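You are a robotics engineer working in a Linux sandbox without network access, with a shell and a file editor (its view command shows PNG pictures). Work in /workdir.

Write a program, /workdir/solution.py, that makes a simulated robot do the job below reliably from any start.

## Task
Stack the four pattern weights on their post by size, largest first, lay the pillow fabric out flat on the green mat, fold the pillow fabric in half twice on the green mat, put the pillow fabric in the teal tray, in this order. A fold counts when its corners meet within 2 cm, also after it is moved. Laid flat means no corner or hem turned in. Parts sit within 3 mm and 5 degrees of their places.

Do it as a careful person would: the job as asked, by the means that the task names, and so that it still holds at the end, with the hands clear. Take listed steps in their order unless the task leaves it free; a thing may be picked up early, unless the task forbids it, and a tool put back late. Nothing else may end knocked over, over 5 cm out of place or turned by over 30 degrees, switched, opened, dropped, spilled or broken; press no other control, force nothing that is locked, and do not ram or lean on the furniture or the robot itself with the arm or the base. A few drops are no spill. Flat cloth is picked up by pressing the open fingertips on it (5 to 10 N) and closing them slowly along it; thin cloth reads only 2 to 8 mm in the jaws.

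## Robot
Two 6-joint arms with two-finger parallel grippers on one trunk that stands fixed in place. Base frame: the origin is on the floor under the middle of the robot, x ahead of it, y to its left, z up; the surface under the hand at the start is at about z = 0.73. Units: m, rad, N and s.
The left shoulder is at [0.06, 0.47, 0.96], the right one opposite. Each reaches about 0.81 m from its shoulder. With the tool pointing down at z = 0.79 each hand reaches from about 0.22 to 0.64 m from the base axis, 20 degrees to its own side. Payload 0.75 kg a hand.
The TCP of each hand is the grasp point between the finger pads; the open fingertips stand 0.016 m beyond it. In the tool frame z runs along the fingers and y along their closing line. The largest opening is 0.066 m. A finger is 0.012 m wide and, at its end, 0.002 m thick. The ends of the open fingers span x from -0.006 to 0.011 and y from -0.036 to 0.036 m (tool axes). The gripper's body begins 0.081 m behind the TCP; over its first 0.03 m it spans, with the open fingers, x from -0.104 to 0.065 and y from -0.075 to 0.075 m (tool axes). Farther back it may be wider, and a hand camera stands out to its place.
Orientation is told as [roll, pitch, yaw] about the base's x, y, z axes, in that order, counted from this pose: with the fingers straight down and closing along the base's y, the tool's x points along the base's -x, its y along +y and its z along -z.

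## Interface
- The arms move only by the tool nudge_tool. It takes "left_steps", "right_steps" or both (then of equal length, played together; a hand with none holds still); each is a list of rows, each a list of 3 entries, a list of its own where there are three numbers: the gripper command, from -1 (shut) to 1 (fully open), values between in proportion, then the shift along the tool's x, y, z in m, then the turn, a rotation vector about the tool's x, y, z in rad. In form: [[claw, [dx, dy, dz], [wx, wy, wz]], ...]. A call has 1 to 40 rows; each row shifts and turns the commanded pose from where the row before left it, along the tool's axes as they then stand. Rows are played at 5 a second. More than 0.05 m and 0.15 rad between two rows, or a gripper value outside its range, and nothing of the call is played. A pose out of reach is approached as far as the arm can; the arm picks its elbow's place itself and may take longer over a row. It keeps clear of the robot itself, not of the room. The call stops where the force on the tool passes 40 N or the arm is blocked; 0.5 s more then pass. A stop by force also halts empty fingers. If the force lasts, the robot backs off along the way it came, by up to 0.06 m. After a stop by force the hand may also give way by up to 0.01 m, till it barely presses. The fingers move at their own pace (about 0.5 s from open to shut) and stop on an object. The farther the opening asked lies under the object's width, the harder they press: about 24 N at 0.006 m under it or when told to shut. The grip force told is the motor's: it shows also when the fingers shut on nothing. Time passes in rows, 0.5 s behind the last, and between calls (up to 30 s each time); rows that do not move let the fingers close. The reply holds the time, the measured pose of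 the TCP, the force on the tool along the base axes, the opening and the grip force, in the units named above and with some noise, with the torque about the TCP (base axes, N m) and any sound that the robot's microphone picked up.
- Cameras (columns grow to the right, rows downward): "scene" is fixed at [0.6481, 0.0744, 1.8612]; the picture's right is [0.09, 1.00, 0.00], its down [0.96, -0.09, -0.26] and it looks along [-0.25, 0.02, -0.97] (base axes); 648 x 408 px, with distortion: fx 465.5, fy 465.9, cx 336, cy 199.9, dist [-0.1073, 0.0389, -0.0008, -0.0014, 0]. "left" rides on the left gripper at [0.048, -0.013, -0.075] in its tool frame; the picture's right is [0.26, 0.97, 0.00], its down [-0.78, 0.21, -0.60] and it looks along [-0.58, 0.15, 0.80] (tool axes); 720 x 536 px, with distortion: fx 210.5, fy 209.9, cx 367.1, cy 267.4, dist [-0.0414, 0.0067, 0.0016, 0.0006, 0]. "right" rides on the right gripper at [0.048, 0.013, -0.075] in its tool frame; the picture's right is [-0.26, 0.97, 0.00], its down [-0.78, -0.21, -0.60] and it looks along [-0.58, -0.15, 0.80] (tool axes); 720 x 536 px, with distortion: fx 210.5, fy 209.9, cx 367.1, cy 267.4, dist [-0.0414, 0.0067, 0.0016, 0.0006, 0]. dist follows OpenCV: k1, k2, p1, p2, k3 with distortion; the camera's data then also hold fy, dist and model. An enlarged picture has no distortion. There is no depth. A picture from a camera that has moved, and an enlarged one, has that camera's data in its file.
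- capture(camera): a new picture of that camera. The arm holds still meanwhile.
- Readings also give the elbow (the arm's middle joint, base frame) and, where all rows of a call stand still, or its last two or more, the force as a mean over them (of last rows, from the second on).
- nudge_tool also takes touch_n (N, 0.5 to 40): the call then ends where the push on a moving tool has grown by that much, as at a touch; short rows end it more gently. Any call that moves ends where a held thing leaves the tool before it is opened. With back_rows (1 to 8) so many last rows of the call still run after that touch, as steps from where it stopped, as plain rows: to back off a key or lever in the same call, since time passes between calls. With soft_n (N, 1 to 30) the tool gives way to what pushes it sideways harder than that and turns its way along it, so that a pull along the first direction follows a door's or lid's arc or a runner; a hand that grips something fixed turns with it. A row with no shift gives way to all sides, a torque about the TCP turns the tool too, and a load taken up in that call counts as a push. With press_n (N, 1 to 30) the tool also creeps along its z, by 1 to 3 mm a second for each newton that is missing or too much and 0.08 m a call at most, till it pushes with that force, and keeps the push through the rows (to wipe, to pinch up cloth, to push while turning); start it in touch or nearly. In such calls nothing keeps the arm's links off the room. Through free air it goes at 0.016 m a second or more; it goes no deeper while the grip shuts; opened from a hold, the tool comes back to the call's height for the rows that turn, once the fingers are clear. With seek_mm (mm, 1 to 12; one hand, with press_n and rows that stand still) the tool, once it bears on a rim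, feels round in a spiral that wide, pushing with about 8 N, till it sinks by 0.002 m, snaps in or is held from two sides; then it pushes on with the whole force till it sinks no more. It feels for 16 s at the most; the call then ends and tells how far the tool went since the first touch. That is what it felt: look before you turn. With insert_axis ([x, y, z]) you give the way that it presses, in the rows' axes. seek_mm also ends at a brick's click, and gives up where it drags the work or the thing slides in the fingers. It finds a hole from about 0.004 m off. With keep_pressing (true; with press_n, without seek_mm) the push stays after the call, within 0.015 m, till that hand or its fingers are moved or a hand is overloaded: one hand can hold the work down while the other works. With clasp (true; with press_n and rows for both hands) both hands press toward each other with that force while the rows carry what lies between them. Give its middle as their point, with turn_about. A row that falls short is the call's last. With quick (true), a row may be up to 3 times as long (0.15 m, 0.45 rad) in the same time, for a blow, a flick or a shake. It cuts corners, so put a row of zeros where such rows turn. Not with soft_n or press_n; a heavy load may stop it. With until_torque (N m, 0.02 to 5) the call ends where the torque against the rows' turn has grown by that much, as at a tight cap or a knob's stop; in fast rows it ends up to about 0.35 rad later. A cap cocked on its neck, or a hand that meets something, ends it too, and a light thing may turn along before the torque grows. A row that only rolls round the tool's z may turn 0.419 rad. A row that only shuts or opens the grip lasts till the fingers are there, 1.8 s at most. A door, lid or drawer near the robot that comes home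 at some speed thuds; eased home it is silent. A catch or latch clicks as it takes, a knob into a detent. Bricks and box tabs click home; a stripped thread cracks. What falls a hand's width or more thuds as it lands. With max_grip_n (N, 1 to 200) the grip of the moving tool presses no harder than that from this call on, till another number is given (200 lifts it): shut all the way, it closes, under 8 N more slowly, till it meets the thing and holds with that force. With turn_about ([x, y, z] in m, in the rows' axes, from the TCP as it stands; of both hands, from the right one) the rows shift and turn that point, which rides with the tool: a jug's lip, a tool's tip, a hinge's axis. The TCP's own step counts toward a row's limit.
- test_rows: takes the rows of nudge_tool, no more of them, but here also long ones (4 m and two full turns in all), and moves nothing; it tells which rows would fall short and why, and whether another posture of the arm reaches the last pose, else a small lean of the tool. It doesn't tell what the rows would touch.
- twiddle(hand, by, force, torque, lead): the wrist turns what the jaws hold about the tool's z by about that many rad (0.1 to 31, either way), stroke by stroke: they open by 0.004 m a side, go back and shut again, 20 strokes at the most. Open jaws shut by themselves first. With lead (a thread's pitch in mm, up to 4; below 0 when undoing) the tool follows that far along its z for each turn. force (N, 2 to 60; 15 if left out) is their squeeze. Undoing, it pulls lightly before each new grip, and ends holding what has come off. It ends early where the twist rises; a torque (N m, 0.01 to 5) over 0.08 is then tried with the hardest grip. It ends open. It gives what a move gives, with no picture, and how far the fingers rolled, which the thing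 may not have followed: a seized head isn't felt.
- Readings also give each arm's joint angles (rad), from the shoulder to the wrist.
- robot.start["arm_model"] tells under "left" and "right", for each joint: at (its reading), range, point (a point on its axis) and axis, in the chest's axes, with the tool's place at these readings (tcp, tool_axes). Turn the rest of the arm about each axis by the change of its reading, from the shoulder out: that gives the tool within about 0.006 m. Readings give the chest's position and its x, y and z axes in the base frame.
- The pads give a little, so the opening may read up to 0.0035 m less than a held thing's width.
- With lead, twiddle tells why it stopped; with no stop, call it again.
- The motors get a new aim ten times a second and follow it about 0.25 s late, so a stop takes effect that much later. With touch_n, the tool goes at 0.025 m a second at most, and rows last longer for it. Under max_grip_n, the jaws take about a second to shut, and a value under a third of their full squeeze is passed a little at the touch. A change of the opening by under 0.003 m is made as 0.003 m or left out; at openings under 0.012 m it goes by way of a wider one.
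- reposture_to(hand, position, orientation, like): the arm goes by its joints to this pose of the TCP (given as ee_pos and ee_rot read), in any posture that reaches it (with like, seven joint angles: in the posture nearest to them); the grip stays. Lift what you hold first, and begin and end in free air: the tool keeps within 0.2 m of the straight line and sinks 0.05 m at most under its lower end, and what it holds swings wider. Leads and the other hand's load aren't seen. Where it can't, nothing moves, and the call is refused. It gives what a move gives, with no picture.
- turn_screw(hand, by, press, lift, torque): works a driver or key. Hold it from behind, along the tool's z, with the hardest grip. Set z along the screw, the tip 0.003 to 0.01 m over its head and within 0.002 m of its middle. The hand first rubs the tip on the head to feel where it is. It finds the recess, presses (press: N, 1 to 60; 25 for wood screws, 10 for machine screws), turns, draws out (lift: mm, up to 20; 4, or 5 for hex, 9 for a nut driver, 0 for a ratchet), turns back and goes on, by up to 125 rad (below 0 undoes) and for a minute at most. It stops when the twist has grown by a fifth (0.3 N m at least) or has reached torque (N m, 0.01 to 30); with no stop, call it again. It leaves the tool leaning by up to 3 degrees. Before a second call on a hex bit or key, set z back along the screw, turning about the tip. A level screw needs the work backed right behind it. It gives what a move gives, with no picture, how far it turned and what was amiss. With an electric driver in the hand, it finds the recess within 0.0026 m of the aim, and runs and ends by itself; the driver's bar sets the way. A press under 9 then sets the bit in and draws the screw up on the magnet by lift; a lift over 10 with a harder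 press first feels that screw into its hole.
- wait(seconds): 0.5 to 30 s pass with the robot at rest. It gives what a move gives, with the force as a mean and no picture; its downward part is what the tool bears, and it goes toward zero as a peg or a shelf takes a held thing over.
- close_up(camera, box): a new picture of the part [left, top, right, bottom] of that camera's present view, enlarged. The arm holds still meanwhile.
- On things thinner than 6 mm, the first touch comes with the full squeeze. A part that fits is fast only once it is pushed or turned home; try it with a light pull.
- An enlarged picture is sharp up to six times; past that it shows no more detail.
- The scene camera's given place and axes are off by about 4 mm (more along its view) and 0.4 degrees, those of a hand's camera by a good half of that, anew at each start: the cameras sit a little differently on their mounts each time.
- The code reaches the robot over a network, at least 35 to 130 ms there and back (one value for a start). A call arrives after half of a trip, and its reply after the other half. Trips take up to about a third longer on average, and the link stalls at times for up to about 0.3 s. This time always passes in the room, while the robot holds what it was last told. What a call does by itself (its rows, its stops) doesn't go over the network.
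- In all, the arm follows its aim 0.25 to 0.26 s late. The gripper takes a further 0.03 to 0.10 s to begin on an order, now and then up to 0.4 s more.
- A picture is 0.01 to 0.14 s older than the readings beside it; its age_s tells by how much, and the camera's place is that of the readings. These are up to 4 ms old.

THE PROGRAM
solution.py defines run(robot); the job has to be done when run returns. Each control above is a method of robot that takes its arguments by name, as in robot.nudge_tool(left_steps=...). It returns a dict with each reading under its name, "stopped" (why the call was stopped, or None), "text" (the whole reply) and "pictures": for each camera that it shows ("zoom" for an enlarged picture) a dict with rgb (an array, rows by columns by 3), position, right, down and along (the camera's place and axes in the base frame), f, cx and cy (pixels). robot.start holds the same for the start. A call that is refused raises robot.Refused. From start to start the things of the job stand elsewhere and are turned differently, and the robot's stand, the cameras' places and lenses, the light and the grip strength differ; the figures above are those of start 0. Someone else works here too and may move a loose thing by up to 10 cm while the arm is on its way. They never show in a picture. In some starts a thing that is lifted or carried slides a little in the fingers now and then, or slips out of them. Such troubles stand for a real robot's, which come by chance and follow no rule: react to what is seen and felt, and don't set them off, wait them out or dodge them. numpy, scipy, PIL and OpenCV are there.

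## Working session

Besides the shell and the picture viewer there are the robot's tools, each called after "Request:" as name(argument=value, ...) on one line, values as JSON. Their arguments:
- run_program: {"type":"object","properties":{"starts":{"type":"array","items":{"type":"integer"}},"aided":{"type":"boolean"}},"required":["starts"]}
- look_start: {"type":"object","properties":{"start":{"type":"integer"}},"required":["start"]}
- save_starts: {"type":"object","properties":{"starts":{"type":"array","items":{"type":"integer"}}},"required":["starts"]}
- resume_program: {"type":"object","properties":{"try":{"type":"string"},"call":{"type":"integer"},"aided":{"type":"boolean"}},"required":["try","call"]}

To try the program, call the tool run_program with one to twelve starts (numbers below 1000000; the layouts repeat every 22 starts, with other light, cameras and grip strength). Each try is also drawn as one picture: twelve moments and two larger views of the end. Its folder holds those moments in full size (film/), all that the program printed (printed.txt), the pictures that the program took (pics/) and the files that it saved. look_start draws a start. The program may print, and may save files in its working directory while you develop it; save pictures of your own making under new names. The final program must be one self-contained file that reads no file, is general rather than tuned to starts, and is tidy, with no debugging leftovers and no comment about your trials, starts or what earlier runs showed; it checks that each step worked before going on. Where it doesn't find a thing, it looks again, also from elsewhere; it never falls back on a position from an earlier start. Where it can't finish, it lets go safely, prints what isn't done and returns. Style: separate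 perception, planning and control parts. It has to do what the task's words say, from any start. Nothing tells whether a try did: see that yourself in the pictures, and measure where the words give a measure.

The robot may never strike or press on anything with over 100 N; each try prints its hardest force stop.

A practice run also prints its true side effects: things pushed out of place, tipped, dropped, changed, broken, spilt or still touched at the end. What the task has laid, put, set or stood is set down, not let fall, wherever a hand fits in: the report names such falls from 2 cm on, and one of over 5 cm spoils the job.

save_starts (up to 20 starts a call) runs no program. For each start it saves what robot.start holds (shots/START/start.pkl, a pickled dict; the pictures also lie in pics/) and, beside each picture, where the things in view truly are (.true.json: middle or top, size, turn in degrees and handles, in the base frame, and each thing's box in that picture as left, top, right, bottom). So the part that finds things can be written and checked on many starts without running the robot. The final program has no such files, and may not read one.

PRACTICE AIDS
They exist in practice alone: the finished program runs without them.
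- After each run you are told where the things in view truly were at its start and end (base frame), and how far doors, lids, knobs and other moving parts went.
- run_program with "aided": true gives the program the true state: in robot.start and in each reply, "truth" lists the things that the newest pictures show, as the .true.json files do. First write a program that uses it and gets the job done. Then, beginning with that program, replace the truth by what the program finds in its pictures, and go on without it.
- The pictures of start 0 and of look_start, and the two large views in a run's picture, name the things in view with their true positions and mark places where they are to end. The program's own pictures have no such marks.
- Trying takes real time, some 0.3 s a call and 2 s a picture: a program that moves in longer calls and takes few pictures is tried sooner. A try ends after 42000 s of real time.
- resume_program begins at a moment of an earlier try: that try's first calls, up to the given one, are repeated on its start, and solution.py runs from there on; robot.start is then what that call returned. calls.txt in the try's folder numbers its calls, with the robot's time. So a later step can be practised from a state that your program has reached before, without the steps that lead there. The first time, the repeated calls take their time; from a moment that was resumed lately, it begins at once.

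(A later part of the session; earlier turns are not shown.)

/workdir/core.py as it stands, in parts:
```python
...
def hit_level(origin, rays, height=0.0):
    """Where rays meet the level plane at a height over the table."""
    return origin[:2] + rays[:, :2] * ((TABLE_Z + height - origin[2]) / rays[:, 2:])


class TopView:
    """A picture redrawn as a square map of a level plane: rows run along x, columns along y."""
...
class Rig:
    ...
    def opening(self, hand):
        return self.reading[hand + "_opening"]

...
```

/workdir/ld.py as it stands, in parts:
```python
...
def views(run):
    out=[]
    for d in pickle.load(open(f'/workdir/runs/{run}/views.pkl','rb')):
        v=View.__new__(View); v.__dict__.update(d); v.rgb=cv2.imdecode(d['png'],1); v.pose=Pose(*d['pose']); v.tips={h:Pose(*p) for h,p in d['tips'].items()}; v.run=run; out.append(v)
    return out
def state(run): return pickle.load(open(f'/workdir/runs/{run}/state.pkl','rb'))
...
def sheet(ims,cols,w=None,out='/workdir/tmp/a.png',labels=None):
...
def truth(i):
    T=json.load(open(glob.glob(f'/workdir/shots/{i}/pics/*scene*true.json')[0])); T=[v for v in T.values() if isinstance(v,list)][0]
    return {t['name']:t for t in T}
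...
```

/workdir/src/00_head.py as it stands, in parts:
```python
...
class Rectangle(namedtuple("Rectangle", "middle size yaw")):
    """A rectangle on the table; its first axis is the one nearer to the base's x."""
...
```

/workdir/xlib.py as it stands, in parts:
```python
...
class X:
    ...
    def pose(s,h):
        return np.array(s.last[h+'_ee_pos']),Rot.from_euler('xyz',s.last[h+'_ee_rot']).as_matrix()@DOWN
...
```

```bash
cd /workdir; cat src/50_rig.py src/55_hands.py src/60_calib.py src/75_fabric.py
```

```text
# ========================================================================= control

class Rig:
    """The robot, moved by true fingertip poses and seen through calibrated cameras."""

    ROWS_A_SECOND = 5
    ROWS_A_CALL = 40
    # Friction leaves each joint about this far behind its command (rad), and weight this far beyond.
    LAG = np.array([0.003, 0.010, 0.008, 0.002, 0.003, 0.004])
    DROOP = np.array([0.0, 0.010, 0.008, 0.0, 0.0, 0.0])

    def __init__(self, robot):
        self.robot = robot
        self.reading = start = robot.start
        chest = Pose(np.array(start["chest position"]), np.array(start["chest axes"]).T)
        self.arms = {hand: ArmModel(start["arm_model"][hand], chest) for hand in HANDS}
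        self.scene = View(start["pictures"]["scene"])
        self.command = {hand: self.read_pose(hand) for hand in HANDS}
        self.aim = {hand: self.angles(hand) for hand in HANDS}
        self.lead = {hand: np.zeros(6) for hand in HANDS}
        self.jaws = {hand: FULL_OPENING for hand in HANDS}
        self.adrift = set(HANDS)
        for hand, arm in self.arms.items():
            tool, camera = self.read_pose(hand), View(start["pictures"][hand]).pose
            arm.mount = Pose((camera.point - tool.point) @ tool.axes - FINGERTIP, tool.axes.T @ camera.axes)

    # ---- readings

    def read_pose(self, hand):
        axes = Rotation.from_euler("xyz", self.reading[hand + "_ee_rot"]).as_matrix() @ TOOL_DOWN
        return Pose(np.array(self.reading[hand + "_ee_pos"]), axes)

    def angles(self, hand):
        """The joint angles, refined by the pose reading, which has more digits."""
        arm = self.arms[hand]
        told = np.array(self.reading[hand + "_joint angles"])[arm.JOINTS]
        refined, miss = arm.solve(self.read_pose(hand), told, arm.read_pose, ease=0.0)
        return refined if miss < 3e-4 else told

    def tip(self, hand):
        return self.arms[hand].tip_pose(self.angles(hand))

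    def goal(self, hand):
        """The fingertip pose last asked for."""
        return self.arms[hand].tip_pose(self.aim[hand])

    def opening(self, hand):
        return self.reading[hand + "_opening"]

    def holds(self, hand):
        return self.jaws[hand] < self.opening(hand) - 0.0012

    def push(self, hand):
        """How hard the hand bears down."""
        return self.reading[hand + "_wrist_force"][2]

    # ---- cameras

    def hand_view(self, hand):
        view = View(self.robot.capture(camera=hand)["pictures"][hand])
        view.pose = self.arms[hand].camera_pose(self.angles(hand))
        return view

    def scene_view(self, around=None):
        """A picture of the whole scene, or an enlarged one of the part around some points."""
        if around is None:
            view = View(self.robot.capture(camera="scene")["pictures"]["scene"])
        else:
            view = View(self.robot.close_up(camera="scene", box=self.scene.box_around(around))["pictures"]["zoom"])
        view.pose = self.scene.pose
        return view

    # ---- motion

    def move(self, paths, speed=0.2, jaws=None, rest=0):
        """Lead the fingertips of one or both hands through poses, in step; False if stopped on the way."""
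        paths = {hand: [path] if isinstance(path, Pose) else list(path) for hand, path in paths.items()}
        tracks = {hand: [self.aim[hand]] for hand in paths}
        for goals in zip(*paths.values()):
            legs = {hand: (self.arms[hand].tip_pose(tracks[hand][-1]), goal) for hand, goal in zip(paths, goals)}
            count = max(max(length(end.point - begin.point) * self.ROWS_A_SECOND / speed,
                            length(turn_vector(begin.axes.T @ end.axes)) / 0.125, 1) for begin, end in legs.values())
            count = int(np.ceil(count - 0.05))
            for (hand, leg), step in product(legs.items(), range(1, count + 1)):
                tracks[hand].append(self.arms[hand].solve(blend(*leg, step / count), tracks[hand][-1])[0])
        return self.follow({hand: track[1:] + track[-1:] * rest for hand, track in tracks.items()}, jaws)

    def set_jaws(self, jaws, rows=1, rest=0):
        """Open or shut the jaws, evenly over some rows, with the arms still."""
        return self.play({hand: [self.command[hand]] * (rows + rest) for hand in jaws}, jaws, rows)

    def follow(self, tracks, jaws=None):
        """Play joint tracks, commanding each joint ahead of its aim by what friction holds it back."""
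        for hand in sorted(self.adrift.intersection(tracks)):
            self.anchor(hand)
        commands = {hand: [] for hand in tracks}
        for hand, track in tracks.items():
            for angles in track:
                self.lead[hand] = np.clip(self.lead[hand] + 3 * (angles - self.aim[hand]), -self.LAG, self.LAG)
                self.aim[hand] = angles
                commands[hand].append(self.arms[hand].read_pose(angles + self.lead[hand] - self.DROOP))
        return self.play(commands, jaws or {})

    def anchor(self, hand):
        """Rows are relative to a command that is unknown at first and after a stop: set it outright."""
        pose = self.arms[hand].read_pose(self.aim[hand] - self.DROOP)
        if pose.point[2] > TABLE_Z + 0.1:
            orientation = Rotation.from_matrix(pose.axes @ TOOL_DOWN).as_euler("xyz")
            try:
                self.reading = self.robot.reposture_to(hand=hand, position=pose.point.tolist(),
                                                       orientation=orientation.tolist(),
                                                       like=self.reading[hand + "_joint angles"])
            except self.robot.Refused:
                return
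            self.command[hand] = pose
            self.adrift.discard(hand)

    def play(self, commands, jaws, jaw_rows=None):
        """Turn commanded TCP poses into rows and send them."""
        rows = {hand: [] for hand in commands}
        total = len(next(iter(commands.values())))
        for index in range(total):
            legs = {hand: (self.command[hand], poses[index]) for hand, poses in commands.items()}
            parts = 1 + int(max(max(length(end.point - begin.point) / 0.0495,
                                    length(turn_vector(begin.axes.T @ end.axes)) / 0.149)
                                for begin, end in legs.values()))
            for (hand, leg), part in product(legs.items(), range(1, parts + 1)):
                last, pose = self.command[hand], blend(*leg, part / parts)
                width = np.interp(index + 1, [0, jaw_rows or total], [self.jaws[hand], jaws.get(hand, self.jaws[hand])])
                rows[hand].append([float(np.clip(2 * width / FULL_OPENING - 1, -1, 1)),
                                   ((pose.point - last.point) @ last.axes).round(7).tolist(),
                                   turn_vector(last.axes.T @ pose.axes).round(7).tolist()])
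                self.command[hand] = pose
        self.jaws.update(jaws)
        for first in range(0, len(next(iter(rows.values()))), self.ROWS_A_CALL):
            self.reading = self.robot.nudge_tool(
                **{hand + "_steps": steps[first:first + self.ROWS_A_CALL] for hand, steps in rows.items()})
            if self.reading["stopped"]:
                for hand in rows:
                    self.aim[hand], self.lead[hand] = self.angles(hand), np.zeros(6)
                    self.command[hand] = self.arms[hand].read_pose(self.aim[hand] - self.DROOP)
                self.adrift.update(rows)
                return False
        return True


def travel(rig, poses, opening=None):
    """Go over everything on the table to above the given poses."""
    paths = {}
    for hand, pose in poses.items():
        paths[hand] = [end if end.point[2] > TABLE_Z + TRAVEL_HEIGHT else Pose(above(end.point, TRAVEL_HEIGHT), end.axes)
                       for end in (rig.goal(hand), pose)]
    return rig.move(paths, speed=0.23, jaws=None if opening is None else dict.fromkeys(poses, opening))


def press_down(rig, hand, pose):
    """Set the open fingertips on the table with a light push."""
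    rig.move({hand: raised(pose, 0.015)})
    depth = 0.002
    for _ in range(4):
        arrived = rig.move({hand: raised(pose, -depth)}, speed=0.06)
        where(rig, hand)  #dev
        lack = PINCH_PUSH - rig.push(hand)
        if not arrived or -7 < lack < 3:
            return
        depth += lack / 2500


def pinch_up(rig, hand, pose):
    """Pinch fabric and lift it a little; tells whether the hand has got it."""
    press_down(rig, hand, pose)
    rig.hand_view(hand)  #dev
    rig.set_jaws({hand: 0.0})
    where(rig, hand)  #dev
    rig.move({hand: raised(pose, 0.03)}, speed=0.1)
    log('PINCHED', hand, rig.opening(hand)); rig.hand_view(hand)  #dev
    return rig.holds(hand)


def let_go(rig, hands, opening=RELEASE_OPENING):
    """Open the jaws and draw the fingers straight up."""
    rig.set_jaws(dict.fromkeys(hands, opening))
    rig.move({hand: raised(rig.goal(hand), 0.07) for hand in hands})


# ============================================================================= job

def park(rig, hands=HANDS):
    """Take the hands up and to the sides, out of the scene camera's view of the table."""
    paths = {}
    for hand in hands:
        arm, now = rig.arms[hand], rig.goal(hand)
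        facing = heading(-SIDE[hand] * 1.2)
        end = Pose(above(arm.shoulder[:2] + 0.27 * facing, 0.27), hand_axes(facing))
        halfway = blend(now, end, 0.3)
        paths[hand] = [Pose(np.r_[halfway.point[:2], max(halfway.point[2], TABLE_Z + 0.18)], halfway.axes), end]
    rig.move(paths, speed=0.23)


def calibrate(rig):
    """Find the mat, and correct the scene camera and both arms against its grid."""
    park(rig)
    where(rig)  #dev
    mat = find_mat(rig.scene_view())
    if mat is None:
        raise StepFailed("the green mat is not to be seen")
    for _ in range(3):
        view = rig.scene_view(above(mat.grown(0.02).corners))
        pose = camera_pose_on_mat(view, mat)
        if pose is not None:
            pose = match_mat_outline(view, mat, pose)
            log('scene', mat, pose.point - rig.scene.pose.point, np.degrees(turn_vector(pose.axes @ rig.scene.pose.axes.T)))  #dev
            rig.scene.pose = pose
            break
    # Forward and sideways place, height, the hand's turn away from the arm's line, and its lean.
    stations = [(0.42, 0.16, 0.26, 0.2, 0.2), (0.35, 0.13, 0.06, 0.7, 0.0), (0.45, 0.13, 0.05, 1.3, 0.3),
                (0.55, 0.15, 0.10, 0.6, 0.6), (0.58, 0.24, 0.13, -0.3, 0.25), (0.50, 0.34, 0.14, -1.1, 0.0),
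                (0.36, 0.34, 0.13, -1.0, 0.0), (0.33, 0.20, 0.10, -0.4, 0.3), (0.44, 0.16, 0.05, -0.9, 0.5),
                (0.36, 0.16, 0.14, 0.0, 0.1)]
    for x, y, height, twist, lean in stations:
        goals = {}
        for hand, arm in rig.arms.items():
            place = np.array([x, SIDE[hand] * y])
            outward = arm.outward(place)
            facing = heading(bearing(outward) + SIDE[hand] * twist)
            goals[hand] = Pose(above(place, height), hand_axes(facing, lean, outward))
        rig.move(goals, rest=1)
        for h in HANDS: log('lag', h, 1000 * (rig.angles(h) - rig.aim[h]), 1000 * rig.lead[h], rig.aim[h])  #dev
        for hand, arm in rig.arms.items():
            view = rig.hand_view(hand)
            pose = camera_pose_on_mat(view, mat, far_off=not arm.sightings)
            log(hand, pose and ((1000 * (pose.point - view.pose.point)).round(1), np.degrees(turn_vector(pose.axes @ view.pose.axes.T)).round(2)))  #dev
            if pose is not None:
                arm.calibrate(rig.angles(hand), pose)
    if min(len(arm.sightings) for arm in rig.arms.values()) < 4:
        raise StepFailed("the hands' cameras cannot make out the mat's grid")
    KEEP['mat'] = tuple(mat)  #dev
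    return mat


def look_at_fabric(rig, mat):
    """The fabric's silhouette on and around the mat."""
    top = TopView(rig.scene_view(above(mat.grown(0.05).corners)), mat.middle, 0.36, 0.001, 0.002)
    patches = fabric_patches(top)
    if not patches:
        raise StepFailed("the fabric is not to be seen")
    seen = Silhouette(top, patches[0])
    fab(); log('   seen', round(seen.area, 4), seen.box)  #dev
    return seen


def draw_out(rig, spot, hand):
    """Hang the fabric from one hand and trail its lower end on the mat; tells the way that it trails."""
    arm, start = rig.arms[hand], rig.goal(hand)
    first = arm.within(spot.place((-0.02, -0.13 * SIDE[hand])), 0.69)
    last = spot.place((-0.02, 0.17 * SIDE[hand]))
    rig.move({hand: [reaching(arm, above(start.point, 0.15), facing_of(start)),
                     reaching(arm, above(arm.within(start.point, 0.58), 0.56)),
                     reaching(arm, above(first, 0.54))]}, speed=0.24, rest=2)
    rig.move({hand: [reaching(arm, above(first, 0.47)), reaching(arm, above(last, 0.24))]})
    return unit(first - last)


def take_tip(rig, hand, tip, bites, obstacles):
    """Pinch a tip of the fabric, after a close look at it, with one bite after another till it holds."""
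    arm = rig.arms[hand]
    for bite in bites:
        pose = plan_pinch(arm, tip, bite, obstacles)
        if pose is None:
            return False
        travel(rig, {hand: pose}, bite.opening)
        before = tip  #dev
        tip = tip_near(rig.hand_view(hand), tip)
        log('BITE', hand, tuple(bite), before, tip)  #dev
        pose = tip and plan_pinch(arm, tip, bite, obstacles)
        if pose is None:
            return False
        if pinch_up(rig, hand, pose):
            return True
        let_go(rig, [hand])
    return False


def lay_down(rig, body, span, drop, spot, obstacles, leader=None):
    paths = plan_lay(rig.arms, {hand: rig.goal(hand) for hand in HANDS}, body, span, drop, spot, obstacles, leader)
    rig.move({hand: path[:2] for hand, path in paths.items()}, rest=1)
    where(rig); [rig.hand_view(h) for h in HANDS]; fab()  #dev
    rig.move({hand: path[2:] for hand, path in paths.items()})
    where(rig); [rig.hand_view(h) for h in HANDS]  #dev
    return all(rig.holds(hand) for hand in HANDS)
```

```bash
cd /workdir; cat mk.py dev.py e9.py ld.py ed.py summ.py tops.py
```

```text
#!/usr/bin/env python3
"""mk.py [experiment.py [run call]] : build solution.py"""
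import sys, glob, pickle, base64, zlib, re
src=''.join(open(f).read() for f in sorted(glob.glob('/workdir/src/*.py')))
open('/workdir/core.py','w').write(src+'\ndef log(*a): pass\n')
if len(sys.argv)==1:
    out=''.join(l for l in src.splitlines(True) if not l.rstrip().endswith('#dev')).rstrip()+'\n'
else:
    out=src.replace('def run(robot)','def real_run(robot)')+open('/workdir/dev.py').read()+''.join(open(f).read() for f in sys.argv[1].split(','))
    if len(sys.argv)>2:
        D=[]
        for arg in sys.argv[2:]:
            r,n=arg.split(':'); d=pickle.load(open(f'/workdir/runs/{r}/state.pkl','rb')); n=int(n)
            d['state']=d.pop('states')[n]; d['n']=n; d['name']=r; D.append(d)
        out+='\nSTATE=%r\n'%base64.b64encode(zlib.compress(pickle.dumps(D)))
open('/workdir/solution.py','w').write(out); compile(out,'solution.py','exec')


# ---------------------------------------------------------------- development hooks
import pickle, time, base64, zlib, traceback
np.set_printoptions(precision=4, suppress=True, linewidth=220)
_LOG = open('log.txt', 'w'); _VIEWS = []; _T0 = time.time()
def log(*a): print(f'[{Spy.n} {Spy.t:.0f}s {time.time()-_T0:.0f}r]', *a, file=_LOG, flush=True)
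class Spy:
    n = 0; t = 0.; truth = {}; rig = None; states = {}
    def __init__(s, robot): s._r = robot; s.start = robot.start; s.Refused = robot.Refused; Spy.truth = {t['name']: t for t in robot.start.get('truth', [])}
    def __getattr__(s, name):
        def call(**kw):
            Spy.n += 1
            r = getattr(s._r, name)(**kw); Spy.t = r.get('t', Spy.t)
            Spy.truth.update({t['name']: t for t in r.get('truth', [])})
            extra = [l for l in r['text'].split('\n') if not l.startswith(('t:', 'left_', 'right_', 'chest', 'left joints', 'right joints', 'taken')) and 'of its own' not in l]
            if extra: log('   >>', name, extra)
            if Spy.rig is not None:
                d = {k: v for k, v in Spy.rig.__dict__.items() if k in ('command', 'aim', 'lead', 'jaws', 'reading', 'adrift')}
                if 't' in r: d['reading'] = r
                d['reading'] = {k: v for k, v in d['reading'].items() if k not in ('pictures', 'truth', 'text', 'arm_model')}
                d['command'] = {h: tuple(p) for h, p in d['command'].items()}
                Spy.states[Spy.n] = pickle.dumps(d)
            return r
        return call
def _spy_view(name):
    plain = getattr(Rig, name)
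    def f(self, *a, **k):
        v = plain(self, *a, **k)
        _VIEWS.append(dict(n=Spy.n, kind=name, hand=a[0] if a and isinstance(a[0], str) else None, pose=tuple(v.pose), focal=v.focal, centre=v.centre, distortion=v.distortion,
                           png=cv2.imencode('.png', v.rgb)[1], tips={h: tuple(self.tip(h)) for h in HANDS}, opening={h: self.opening(h) for h in HANDS}, truth=dict(Spy.truth)))
        return v
    setattr(Rig, name, f)
_spy_view('hand_view'); _spy_view('scene_view')
_plain_init = Rig.__init__
def _init(self, robot): _plain_init(self, robot); Spy.rig = self
Rig.__init__ = _init
def where(rig, *hands):
    for h in hands or HANDS:
        t, g = rig.tip(h), rig.goal(h)
        log('  ', h, t.point, 'err', (1000 * (t.point - g.point)).round(1), np.degrees(turn_vector(t.axes @ g.axes.T)).round(1), 'F', rig.reading[h + '_wrist_force'], 'o', rig.opening(h), 'q', rig.angles(h).round(2))
def fab():
    f = Spy.truth.get('pillow fabric')
    if f: log('   fabric', f['own_corners'], 'open', f['lies_open'], 'top', f['top_z'], {k: v for k, v in f.items() if k not in ('name', 'corners', 'own_corners', 'lies_open', 'top_z', 'centre')}); return np.array(f['own_corners'])
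KEEP = {}
def restore(robot):
    D = pickle.loads(zlib.decompress(base64.b64decode(STATE)))
    key = lambda r: np.r_[r['t'], r['left_ee_pos'], r['right_ee_pos']]
    d = min(D, key=lambda d: np.abs(key(pickle.loads(d['state'])['reading']) - key(robot.start)).sum()); Spy.which = D.index(d) if 0 else [x is d for x in D].index(True)
    log('resumed', d['name'], d['n'], key(pickle.loads(d['state'])['reading']) - key(robot.start))
    real = robot.start; robot.start = d['start']
    for p in robot.start['pictures'].values(): p['rgb'] = np.zeros(p['rgb'], np.uint8)
    rig = Rig(robot); rig.__dict__.update(pickle.loads(d['state'])); rig.command = {h: Pose(*p) for h, p in rig.command.items()}
    for h in HANDS: rig.arms[h].errors = d['errors'][h]
    rig.scene.pose = Pose(*d['scene']); Spy.n = d['n']; KEEP.update(d['keep'])
    return rig, Rectangle(*KEEP['mat'])
def run(robot):
    spy = Spy(robot)
    try: main(spy)
    except BaseException: log(traceback.format_exc()); print(traceback.format_exc()[-600:])
    rig = Spy.rig; st = dict(spy.start); st['pictures'] = {c: {**p, 'rgb': p['rgb'].shape} for c, p in st['pictures'].items()}
    pickle.dump(dict(start=st, states=Spy.states, errors={h: rig.arms[h].errors for h in HANDS}, scene=tuple(rig.scene.pose), keep=KEEP), open('state.pkl', 'wb'))
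    pickle.dump(_VIEWS, open('views.pkl', 'wb')); log('end')
FOCALS=[465,328,323,335,377,316,358,452,301,287,336,358,420,373,321,294,409,330,454,510,494,323]
def variant(rig, starts):
    return int(np.argmin([abs(FOCALS[s] + 0.5 - rig.scene.focal[0]) for s in starts]))
def true_obstacles():
    out = []; off = KEEP['off'][:2]
    for name, size, h in (('teal tray', None, 0.04), ('remnant basket', None, 0.06), ('pattern weight tray', None, 0.012), ('weight post', 0.088, 0.012), ('weight post', 0.05, 0.084)):
        t = Spy.truth.get(name)
        if t: out.append(Obstacle(Rectangle(np.array(t['centre'][:2]) + off, np.array([size, size] if size else t['size'][:2]), 0 if size else np.radians(t['yaw'])), h))
        else: log('no truth of', name)
    return out
def gaps():
    C = np.array(Spy.truth['pillow fabric']['own_corners']); D = 1000 * length(C[:, None] - C[None]); log('   GAPS', [int(D[a, b]) for a, b in ((0, 1), (1, 2), (2, 3), (3, 0), (0, 2), (1, 3))])
Q=np.pi/4
def style(v,hand,far=True):
    s=-SIDE[hand]*Q
    return [Bite(0.034,0.042),Bite(0.034,0.042,0.08),Bite(0.044,0.036),Bite(0.054,0.046),Bite(0.036,0.05,0,2*Q),Bite(0.046,0.054),
            Bite(0.034,0.042,0.16),Bite(0.045,0.042,0.08,s),Bite(0.045,0.044),Bite(0.046,0.054,0.06),Bite(0.028,0.04,0.08),Bite(0.058,0.038,0,s)][v]
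STARTS=[0,1,2,3,4,5,6,7,10,13,16,18]
def spread(robot):
    rig=Rig(robot); mat=calibrate(rig); v=variant(rig,STARTS)
    park(rig); rig.scene_view()
    off=np.r_[mat.middle-Spy.truth['green mat']['top'][:2],0]; KEEP['off']=off
    rig.scene_view(above(np.array([[0.25,0.15],[0.8,0.6]])))
    obstacles=true_obstacles(); spot=plan_spot(mat,obstacles); log(spot,'variant',v)
    L=rig.arms['left']; C=fab()+off
    d=unit((C.mean(0)-C[2])[:2])
    for inset in (0.05,0.06,0.08):
        P=hand_pose(L,above(C[2][:2]+inset*d,0.006),d,twist=1.5,level=True)[0]
        travel(rig,{'left':P},0.04); rig.move({'left':P},speed=0.12); rig.set_jaws({'left':0}); where(rig,'left')
        if rig.holds('left'): break
    trail=draw_out(rig,spot,'left'); ahead=spot.axes[:,0]
    wide=Bite(0.062,0.056)
    seen=look_at_fabric(rig,mat)
    assert take_tip(rig,'right',seen.tip_toward(trail),[style(v,'right'),wide,wide],obstacles)
    lay_down(rig,seen.middle,0.41,0.26,spot._replace(middle=spot.middle+[0.02,0]),obstacles)
    let_go(rig,['left']); park(rig,['left']); seen=look_at_fabric(rig,mat)
    assert take_tip(rig,'left',trailing_corner(seen,ahead,rig.goal('right').point[:2]),[style(v,'left'),wide,wide],obstacles)
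    span=0.435-1.15*style(v,'left').depth
    lay_down(rig,seen.middle,span,0.295,spot,obstacles,'left')
    for k in range(3):
        let_go(rig,HANDS); park(rig); seen=look_at_fabric(rig,mat); gaps()
        if k==2 or seen.area<0.09: break
        for h,tip in zip(HANDS[::-1],seen.corners()[1:3]):
            assert take_tip(rig,h,tip,[style(v,h),wide,wide],obstacles)
            if h=='right': rig.move({h:Pose(rig.goal(h).point+[-0.01,0.04,0],rig.goal(h).axes)})
        lay_down(rig,seen.middle,span,0.295,spot,obstacles)
def main(robot): spread(robot)
import os; os.environ['OMP_NUM_THREADS']='1'
import pickle, glob, json, sys, time
from core import *
from PIL import Image
np.set_printoptions(precision=4,suppress=True,linewidth=220)
def views(run):
    out=[]
    for d in pickle.load(open(f'/workdir/runs/{run}/views.pkl','rb')):
        v=View.__new__(View); v.__dict__.update(d); v.rgb=cv2.imdecode(d['png'],1); v.pose=Pose(*d['pose']); v.tips={h:Pose(*p) for h,p in d['tips'].items()}; v.run=run; out.append(v)
    return out
def state(run): return pickle.load(open(f'/workdir/runs/{run}/state.pkl','rb'))
def runs(pat): return sorted([os.path.basename(r) for r in glob.glob('/workdir/runs/'+pat) if os.path.exists(r+'/views.pkl')],key=lambda r:(r.split('_')[0],int(r.split('start')[1].split('_')[0])))
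def start(i): return pickle.load(open(f'/workdir/shots/{i}/start.pkl','rb'))
def sheet(ims,cols,w=None,out='/workdir/tmp/a.png',labels=None):
    ims=[np.uint8(i*255) if i.dtype==bool else i for i in ims]
    ims=[np.ascontiguousarray(np.dstack([i]*3) if i.ndim==2 else i) for i in ims]
    if w: ims=[cv2.resize(i,(w,int(i.shape[0]*w/i.shape[1])),interpolation=cv2.INTER_AREA if w<i.shape[1] else cv2.INTER_CUBIC) for i in ims]
    H=max(i.shape[0] for i in ims); W=max(i.shape[1] for i in ims); M=np.zeros((H*((len(ims)+cols-1)//cols),W*cols,3),np.uint8)
    for k,i in enumerate(ims):
        i=i.copy()
        if labels:
            for c,t in (((0,0,0),3),((255,255,0),1)): cv2.putText(i,str(labels[k]),(3,14),0,0.45,c,t,cv2.LINE_AA)
        M[H*(k//cols):H*(k//cols)+i.shape[0],W*(k%cols):W*(k%cols)+i.shape[1]]=i
    Image.fromarray(M).save(out)
def truth(i):
    T=json.load(open(glob.glob(f'/workdir/shots/{i}/pics/*scene*true.json')[0])); T=[v for v in T.values() if isinstance(v,list)][0]
    return {t['name']:t for t in T}
def rig0(i):
    class R: pass
    r=R(); r.start=start(i); return Rig(r)
def sub(path,*pairs):
    path='/workdir/'+path; s=open(path).read()
    for a,b in zip(pairs[::2],pairs[1::2]):
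        assert s.count(a)==1,(path,s.count(a),a); s=s.replace(a,b)
    open(path,'w').write(s)
def redef(path,name,new=''):
    """replace a top-level def/class (or a method, when name starts with 4 spaces)"""
    import re
    path='/workdir/'+path; s=open(path).read(); ind=name[:len(name)-len(name.lstrip())]; name=name.strip()
    m=re.search(rf'^{ind}(def|class) {name}\b.*?(?=^ {{0,{len(ind)}}}\S|\Z)',s,re.S|re.M); assert m,name
    new=new.strip('\n'); tail=m.group(0)[len(m.group(0).rstrip('\n')):]
    open(path,'w').write(s[:m.start()]+(new+tail if new else '')+s[m.end():])
import sys,re; sys.path.insert(0,'/workdir')
from ld import runs
for r in runs(sys.argv[1]):
    out=[]
    for l in open(f'/workdir/runs/{r}/log.txt'):
        if m:=re.search(r'PINCHED (.)\w+ (\S+)',l): out.append(f'{m[1].upper()}{1000*float(m[2]):.1f}')
        elif m:=re.search(r'^\[(\d+).* seen (\S+)',l): out.append(f'[{m[1]}:{m[2]}]')
        elif m:=re.search(r'GAPS (.*)',l): out.append(m[1].replace(' ',''))
        elif m:=re.search(r'NOTE (.*)',l): out.append('{'+m[1]+'}')
        elif m:=re.search(r'^\[(\d+).*>>.*?(left the tool|out of reach|blocked|force)',l): out.append(f'!{m[1]}{m[2]}')
        elif re.match(r'\w*(Error|Failed|Refused)',l): out.append(l.strip()[:80])
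    print(r[4:],*out)
import sys; sys.path.insert(0,'/workdir')
from ld import *
def tops(pat,first=36,w=240,last=9999,reach=0.34,out='/workdir/tmp/a.png',sel=None):
    rows=[]
    for r in runs(pat):
        mat=Rectangle(*state(r)['keep']['mat']); row=[]
        for v in views(r):
            if v.kind=='scene_view' and first<=v.n<=last:
                t=TopView(v,mat.middle,reach,reach/w); im=t.rgb.copy()
                f=v.truth.get('pillow fabric')
                if f:
                    off=mat.middle-v.truth['green mat']['top'][:2]
                    for k,c in enumerate(f['own_corners']):
                        c=np.array(c)+np.r_[off,0]; p=hit_level(v.pose.point,(c-v.pose.point)[None])[0]
                        q=tuple(int(x) for x in ((p-t.origin)/t.step)[::-1]); cv2.circle(im,q,4,(0,0,255),-1); cv2.putText(im,str(k),(q[0]+5,q[1]),0,0.9,(0,255,255),2)
                row.append((im,f"{r.split('start')[1]}:{v.n} {f['lies_open'] if f else ''}"))
        rows.append(row if sel is None else row[sel])
    n=max(map(len,rows)); Z=(np.zeros((8,8,3),np.uint8),'')
    flat=[x for row in rows for x in row+[Z]*(n-len(row))]
    sheet([x[0] for x in flat],n*max(1,1950//(n*w)),w,labels=[x[1] for x in flat],out=out)
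if __name__=='__main__': tops(sys.argv[1],*map(int,sys.argv[2:]))
```

```bash
cd /workdir; cat > tmp/v1.py <<'E'
import sys; sys.path.insert(0,'/workdir')
from ld import *
r=sys.argv[1]; a,b=int(sys.argv[2]),int(sys.argv[3])
V=[v for v in views(r) if a<=v.n<=b]
ims=[];lab=[]
for v in V:
    if v.kind=='hand_view': im=v.rgb[60:480,110:630]
    else: im=cv2.resize(v.rgb,(520,420))
    ims.append(im); lab.append(f'{v.n} {v.hand} o={v.opening.get(v.hand,0)}')
sheet(ims,4,480,labels=lab)
E
python tmp/v1.py 014_start3 82 112; python summ.py '014*'
```

```text
start0 [44:0.0245] R2.1 [62:0.0719] L2.0 !71blocked !75left the tool [83:0.037] [122,45,144,45,144,113]
start1 [44:0.0219] R1.7 [62:0.0772] L1.4 [80:0.1364] [399,310,437,297,511,519] R0.0 R3.1 L1.4 [117:0.1143] [422,280,375,215,511,416] AssertionError
start2 [44:0.0276] R3.4 [62:0.095] L2.0 [80:0.0553] [400,198,314,96,308,355]
start3 [44:0.0467] R2.0 [62:0.0696] L2.0 [80:0.135] [379,277,439,300,539,456] R1.8 L2.0 [107:0.1324] [390,222,367,286,483,424] R2.0 L2.0 !131out of reach [134:0.127] [375,298,398,223,476,452]
start4 [44:0.0273] R2.2 [62:0.072] AssertionError
start5 [44:0.0241] R2.2 [62:0.073] L2.5 [80:0.1323] [400,286,438,274,520,486] R2.2 L1.4 [107:0.1322] [422,284,382,268,498,475] R1.8 L2.2 [134:0.1335] [393,275,417,271,513,463]
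start6 [44:0.0293] R1.9 [62:0.0757] L0.0 L2.2 [93:0.132] [378,258,436,280,531,437] R0.0 R1.9 L0.0 AssertionError
start7 [44:0.0364] R1.9 [62:0.0702] !65force !67force !71force L0.0 L2.5 [93:0.133] [377,255,430,294,530,439] R0.0 R2.5 !116force !118force !122force L0.0 L2.1 [144:0.126] [421,294,361,210,516,395] R1.9 !158force L0.0 L2.5 [183:0.1302] [366,258,396,277,537,379]
start10 [44:0.0294] R0.0 AssertionError
start13 [44:0.0225] R3.4 [62:0.0672] L2.1 [80:0.1067] [392,283,403,122,461,415] R2.5 L0.0 L2.3 [117:0.1282] [403,217,329,272,446,430] R1.8 L2.0 [144:0.1346] [390,281,400,263,518,438]
start16 [44:0.0227] !50force R2.0 [63:0.1039] L1.2 L2.0 [91:0.0696] [364,136,341,155,273,380]
start18 [44:0.0367] R2.6 [62:0.0485] L2.2 [80:0.0756] [393,214,283,40,317,376]
```

View /workdir/tmp/a.png

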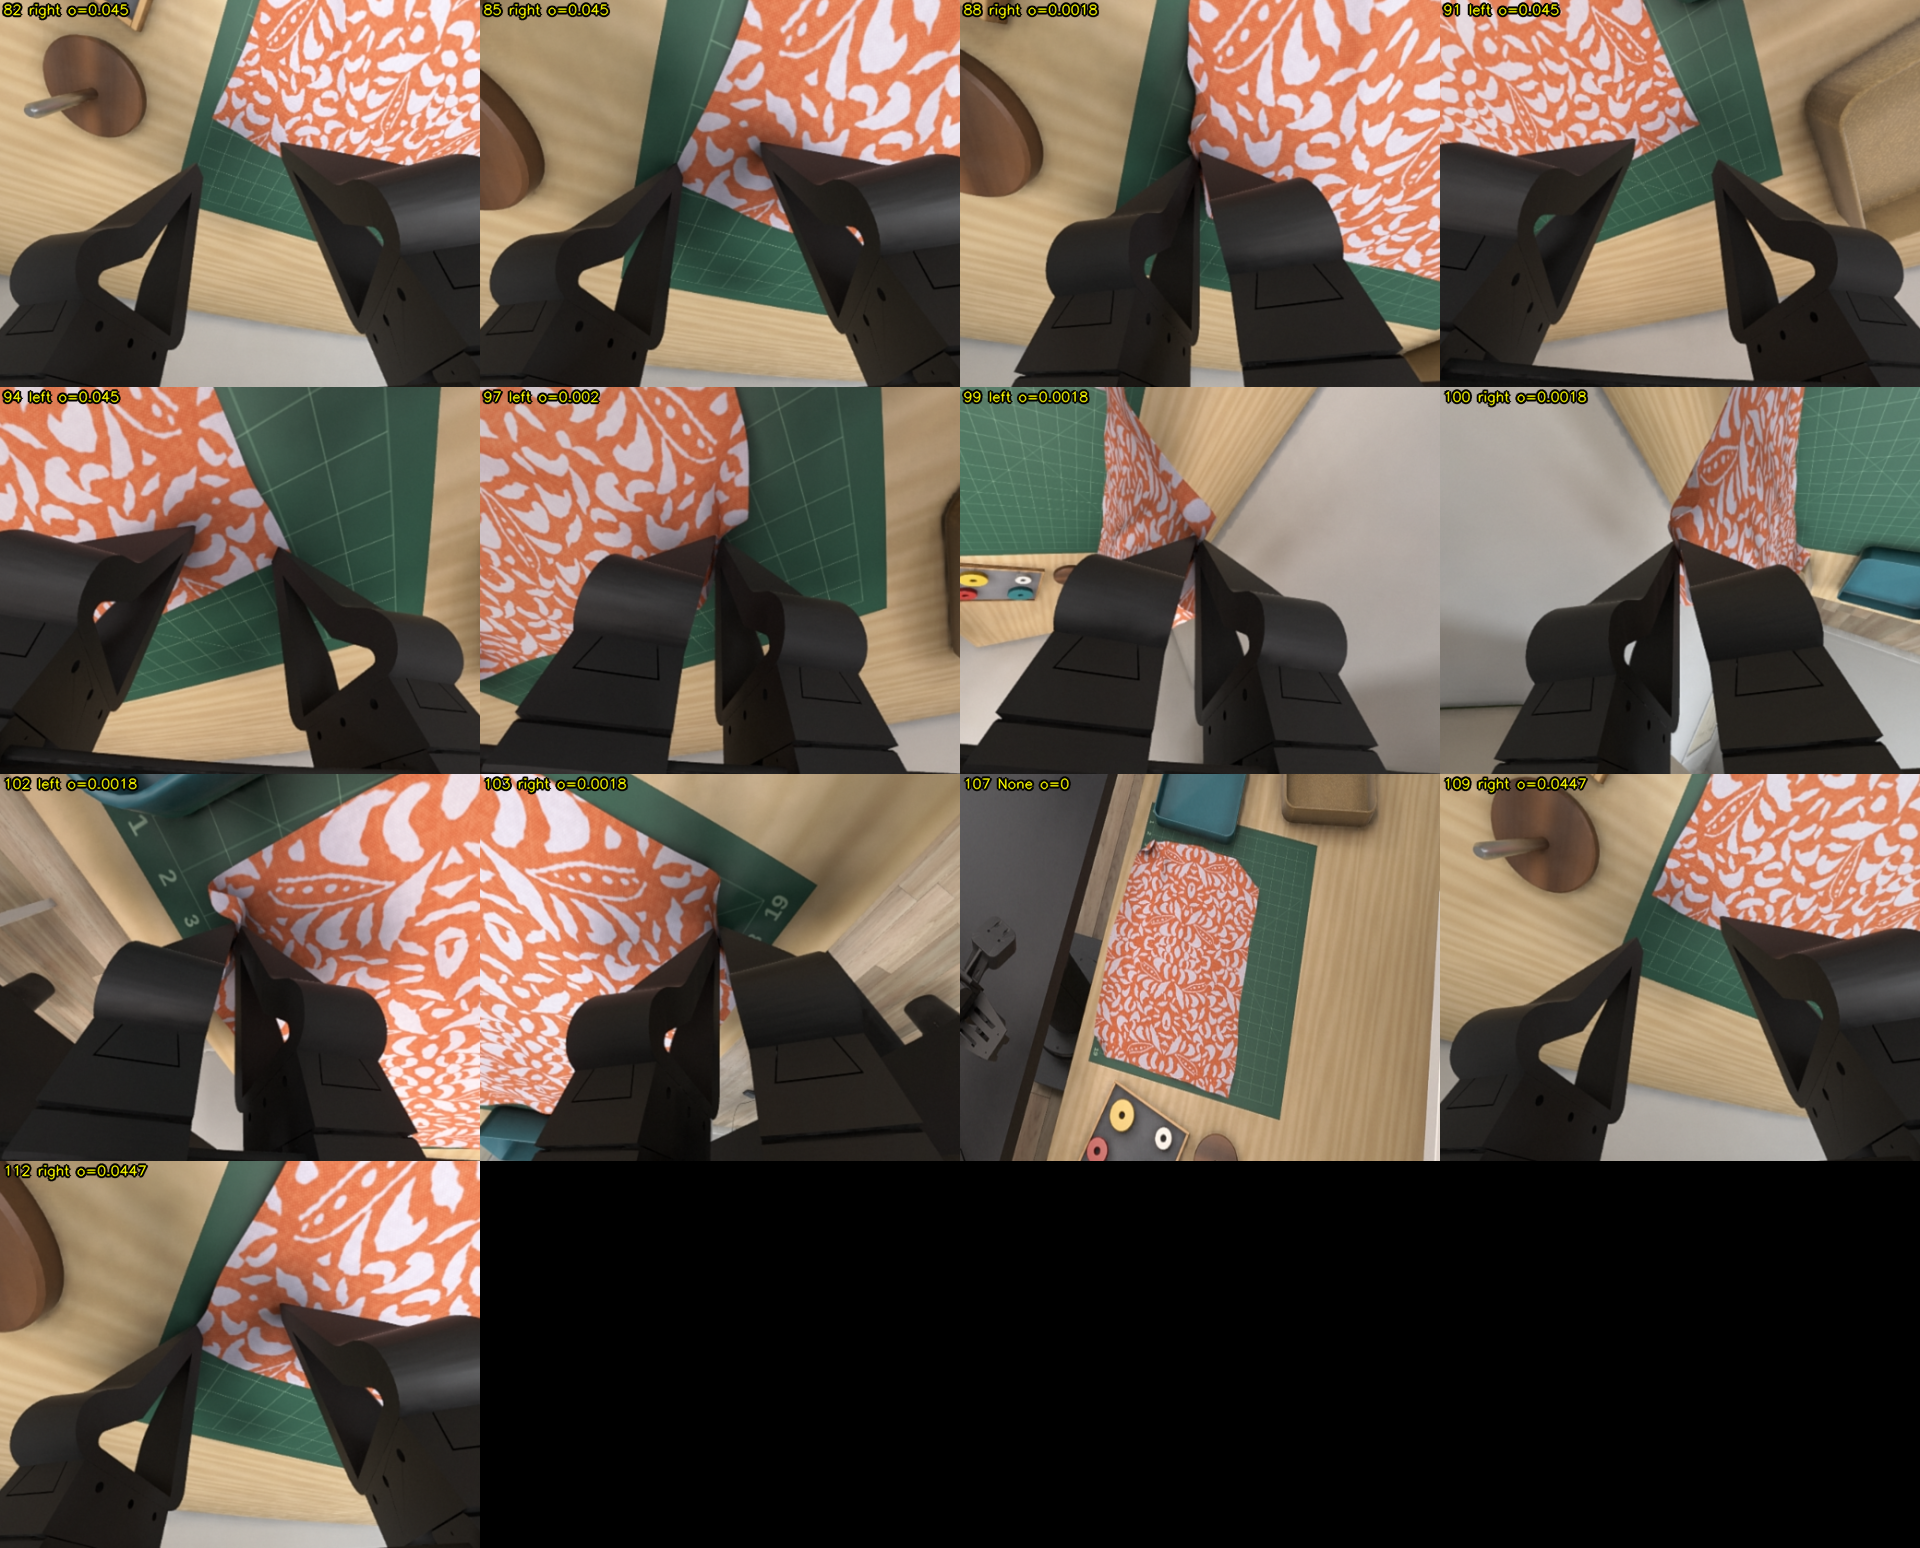

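```bash
cd /workdir; for s in 3 5 1; do echo == $s; grep -h "fabric" runs/014_start$s/log.txt | cut -c1-260 | tail -n 7; done; python - <<'E'
from ld import *
v=views('014_start3')[-1]; print(v.truth['pillow fabric'])
E
```

```text
== 3
[62 74s 214r]    fabric [[0.329, -0.172, 0.731], [0.519, 0.176, 0.734], [0.381, 0.279, 0.76], [0.502, -0.048, 0.731]] open 0.53 top 0.774 {}
[73 87s 276r]    fabric [[0.636, -0.145, 1.069], [0.64, 0.221, 1.08], [0.63, 0.286, 0.82], [0.626, -0.148, 0.809]] open 0.16 top 1.099 {}
[80 96s 300r]    fabric [[0.254, -0.165, 0.739], [0.3, 0.212, 0.744], [0.571, 0.272, 0.731], [0.554, -0.167, 0.731]] open 0.99 top 0.746 {}
[100 116s 358r]    fabric [[0.615, -0.176, 0.807], [0.581, 0.228, 0.821], [0.624, 0.228, 1.078], [0.633, -0.129, 1.079]] open 0.15 top 1.103 {}
[107 125s 382r]    fabric [[0.572, -0.175, 0.731], [0.516, 0.211, 0.731], [0.296, 0.221, 0.762], [0.288, -0.146, 0.751]] open 0.97 top 0.762 {}
[127 150s 450r]    fabric [[0.631, -0.124, 1.068], [0.637, 0.235, 1.054], [0.625, 0.274, 0.814], [0.588, -0.126, 0.822]] open 0.09 top 1.106 {}
[134 160s 481r]    fabric [[0.273, -0.123, 0.761], [0.254, 0.252, 0.745], [0.552, 0.263, 0.735], [0.494, -0.131, 0.731]] open 0.93 top 0.761 {}
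== 5
[62 73s 212r]    fabric [[0.355, -0.213, 0.738], [0.534, 0.147, 0.734], [0.292, 0.259, 0.733], [0.536, -0.073, 0.734]] open 0.57 top 0.759 {}
[73 90s 290r]    fabric [[0.658, -0.173, 1.079], [0.625, 0.212, 1.089], [0.633, 0.248, 0.805], [0.686, -0.183, 0.817]] open 0.11 top 1.107 {}
[80 98s 312r]    fabric [[0.306, -0.211, 0.744], [0.293, 0.189, 0.748], [0.575, 0.234, 0.731], [0.58, -0.204, 0.734]] open 0.97 top 0.748 {}
[100 119s 386r]    fabric [[0.646, -0.21, 0.82], [0.633, 0.21, 0.811], [0.628, 0.197, 1.08], [0.651, -0.161, 1.082]] open 0.13 top 1.102 {}
[107 129s 415r]    fabric [[0.584, -0.212, 0.731], [0.56, 0.21, 0.74], [0.277, 0.181, 0.731], [0.317, -0.199, 0.751]] open 0.97 top 0.751 {}
[127 149s 464r]    fabric [[0.654, -0.172, 1.075], [0.62, 0.213, 1.08], [0.617, 0.25, 0.807], [0.647, -0.16, 0.816]] open 0.1 top 1.107 {}
[134 158s 490r]    fabric [[0.314, -0.209, 0.742], [0.293, 0.184, 0.742], [0.563, 0.24, 0.746], [0.584, -0.177, 0.74]] open 0.99 top 0.746 {}
== 1
[44 48s 103r]    fabric [[0.441, -0.045, 0.733], [0.382, 0.195, 0.755], [0.372, 0.183, 0.961], [0.361, -0.015, 0.731]] open 0.17 top 0.979 {}
[55 60s 170r]    fabric [[0.676, -0.196, 1.068], [0.621, 0.116, 0.842], [0.583, 0.257, 1.023], [0.648, -0.054, 0.795]] open 0.15 top 1.068 {}
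[62 69s 210r]    fabric [[0.388, -0.229, 0.748], [0.532, 0.102, 0.733], [0.339, 0.195, 0.767], [0.591, -0.058, 0.733]] open 0.58 top 0.767 {}
[73 82s 263r]    fabric [[0.669, -0.174, 1.09], [0.615, 0.193, 1.088], [0.646, 0.216, 0.781], [0.734, -0.18, 0.786]] open 0.08 top 1.095 {}
[80 92s 290r]    fabric [[0.355, -0.248, 0.766], [0.287, 0.144, 0.735], [0.591, 0.205, 0.736], [0.65, -0.228, 0.733]] open 0.99 top 0.766 {}
[110 126s 386r]    fabric [[0.654, -0.264, 0.831], [0.622, 0.152, 0.784], [0.614, 0.195, 1.077], [0.699, -0.178, 1.075]] open 0.11 top 1.101 {}
[117 136s 418r]    fabric [[0.586, -0.288, 0.738], [0.553, 0.133, 0.731], [0.274, 0.117, 0.76], [0.375, -0.244, 0.732]] open 0.83 top 0.765 {}
{'name': 'pillow fabric', 'centre': [0.395, 0.053, 0.732], 'corners': [[0.254, 0.252, 0.745], [0.257, -0.135, 0.741], [0.525, -0.137, 0.731], [0.552, 0.263, 0.735]], 'top_z': 0.761, 'own_corners': [[0.273, -0.123, 0.761], [0.254, 0.252, 0.745], [0.552, 0.263, 0.735], [0.494, -0.131, 0.731]], 'lies_open': 0.93}
```

```bash
cd /workdir; cat > tmp/v2.py <<'E'
import sys; sys.path.insert(0,'/workdir')
from ld import *
ims=[];lab=[]
for r,ns in (('014_start1',(80,)),('014_start3',(80,107)),('014_start5',(80,107,134))):
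    mat=Rectangle(*state(r)['keep']['mat'])
    for v in views(r):
        if v.n in ns:
            f=v.truth['pillow fabric']; off=mat.middle-v.truth['green mat']['top'][:2]
            for k,c in enumerate(f['own_corners']):
                c=np.array(c)+np.r_[off,0]; p=hit_level(v.pose.point,(c-v.pose.point)[None])[0]
                t=TopView(v,p,0.06,0.0005); im=t.rgb.copy(); cv2.circle(im,(120,120),2,(0,0,255),-1)
                ims.append(im); lab.append(f'{r[9:]}:{v.n} c{k} z{1000*(c[2]-0.73):.0f}')
sheet(ims,8,240,labels=lab)
E
python tmp/v2.py
```

```text
(no output)
```

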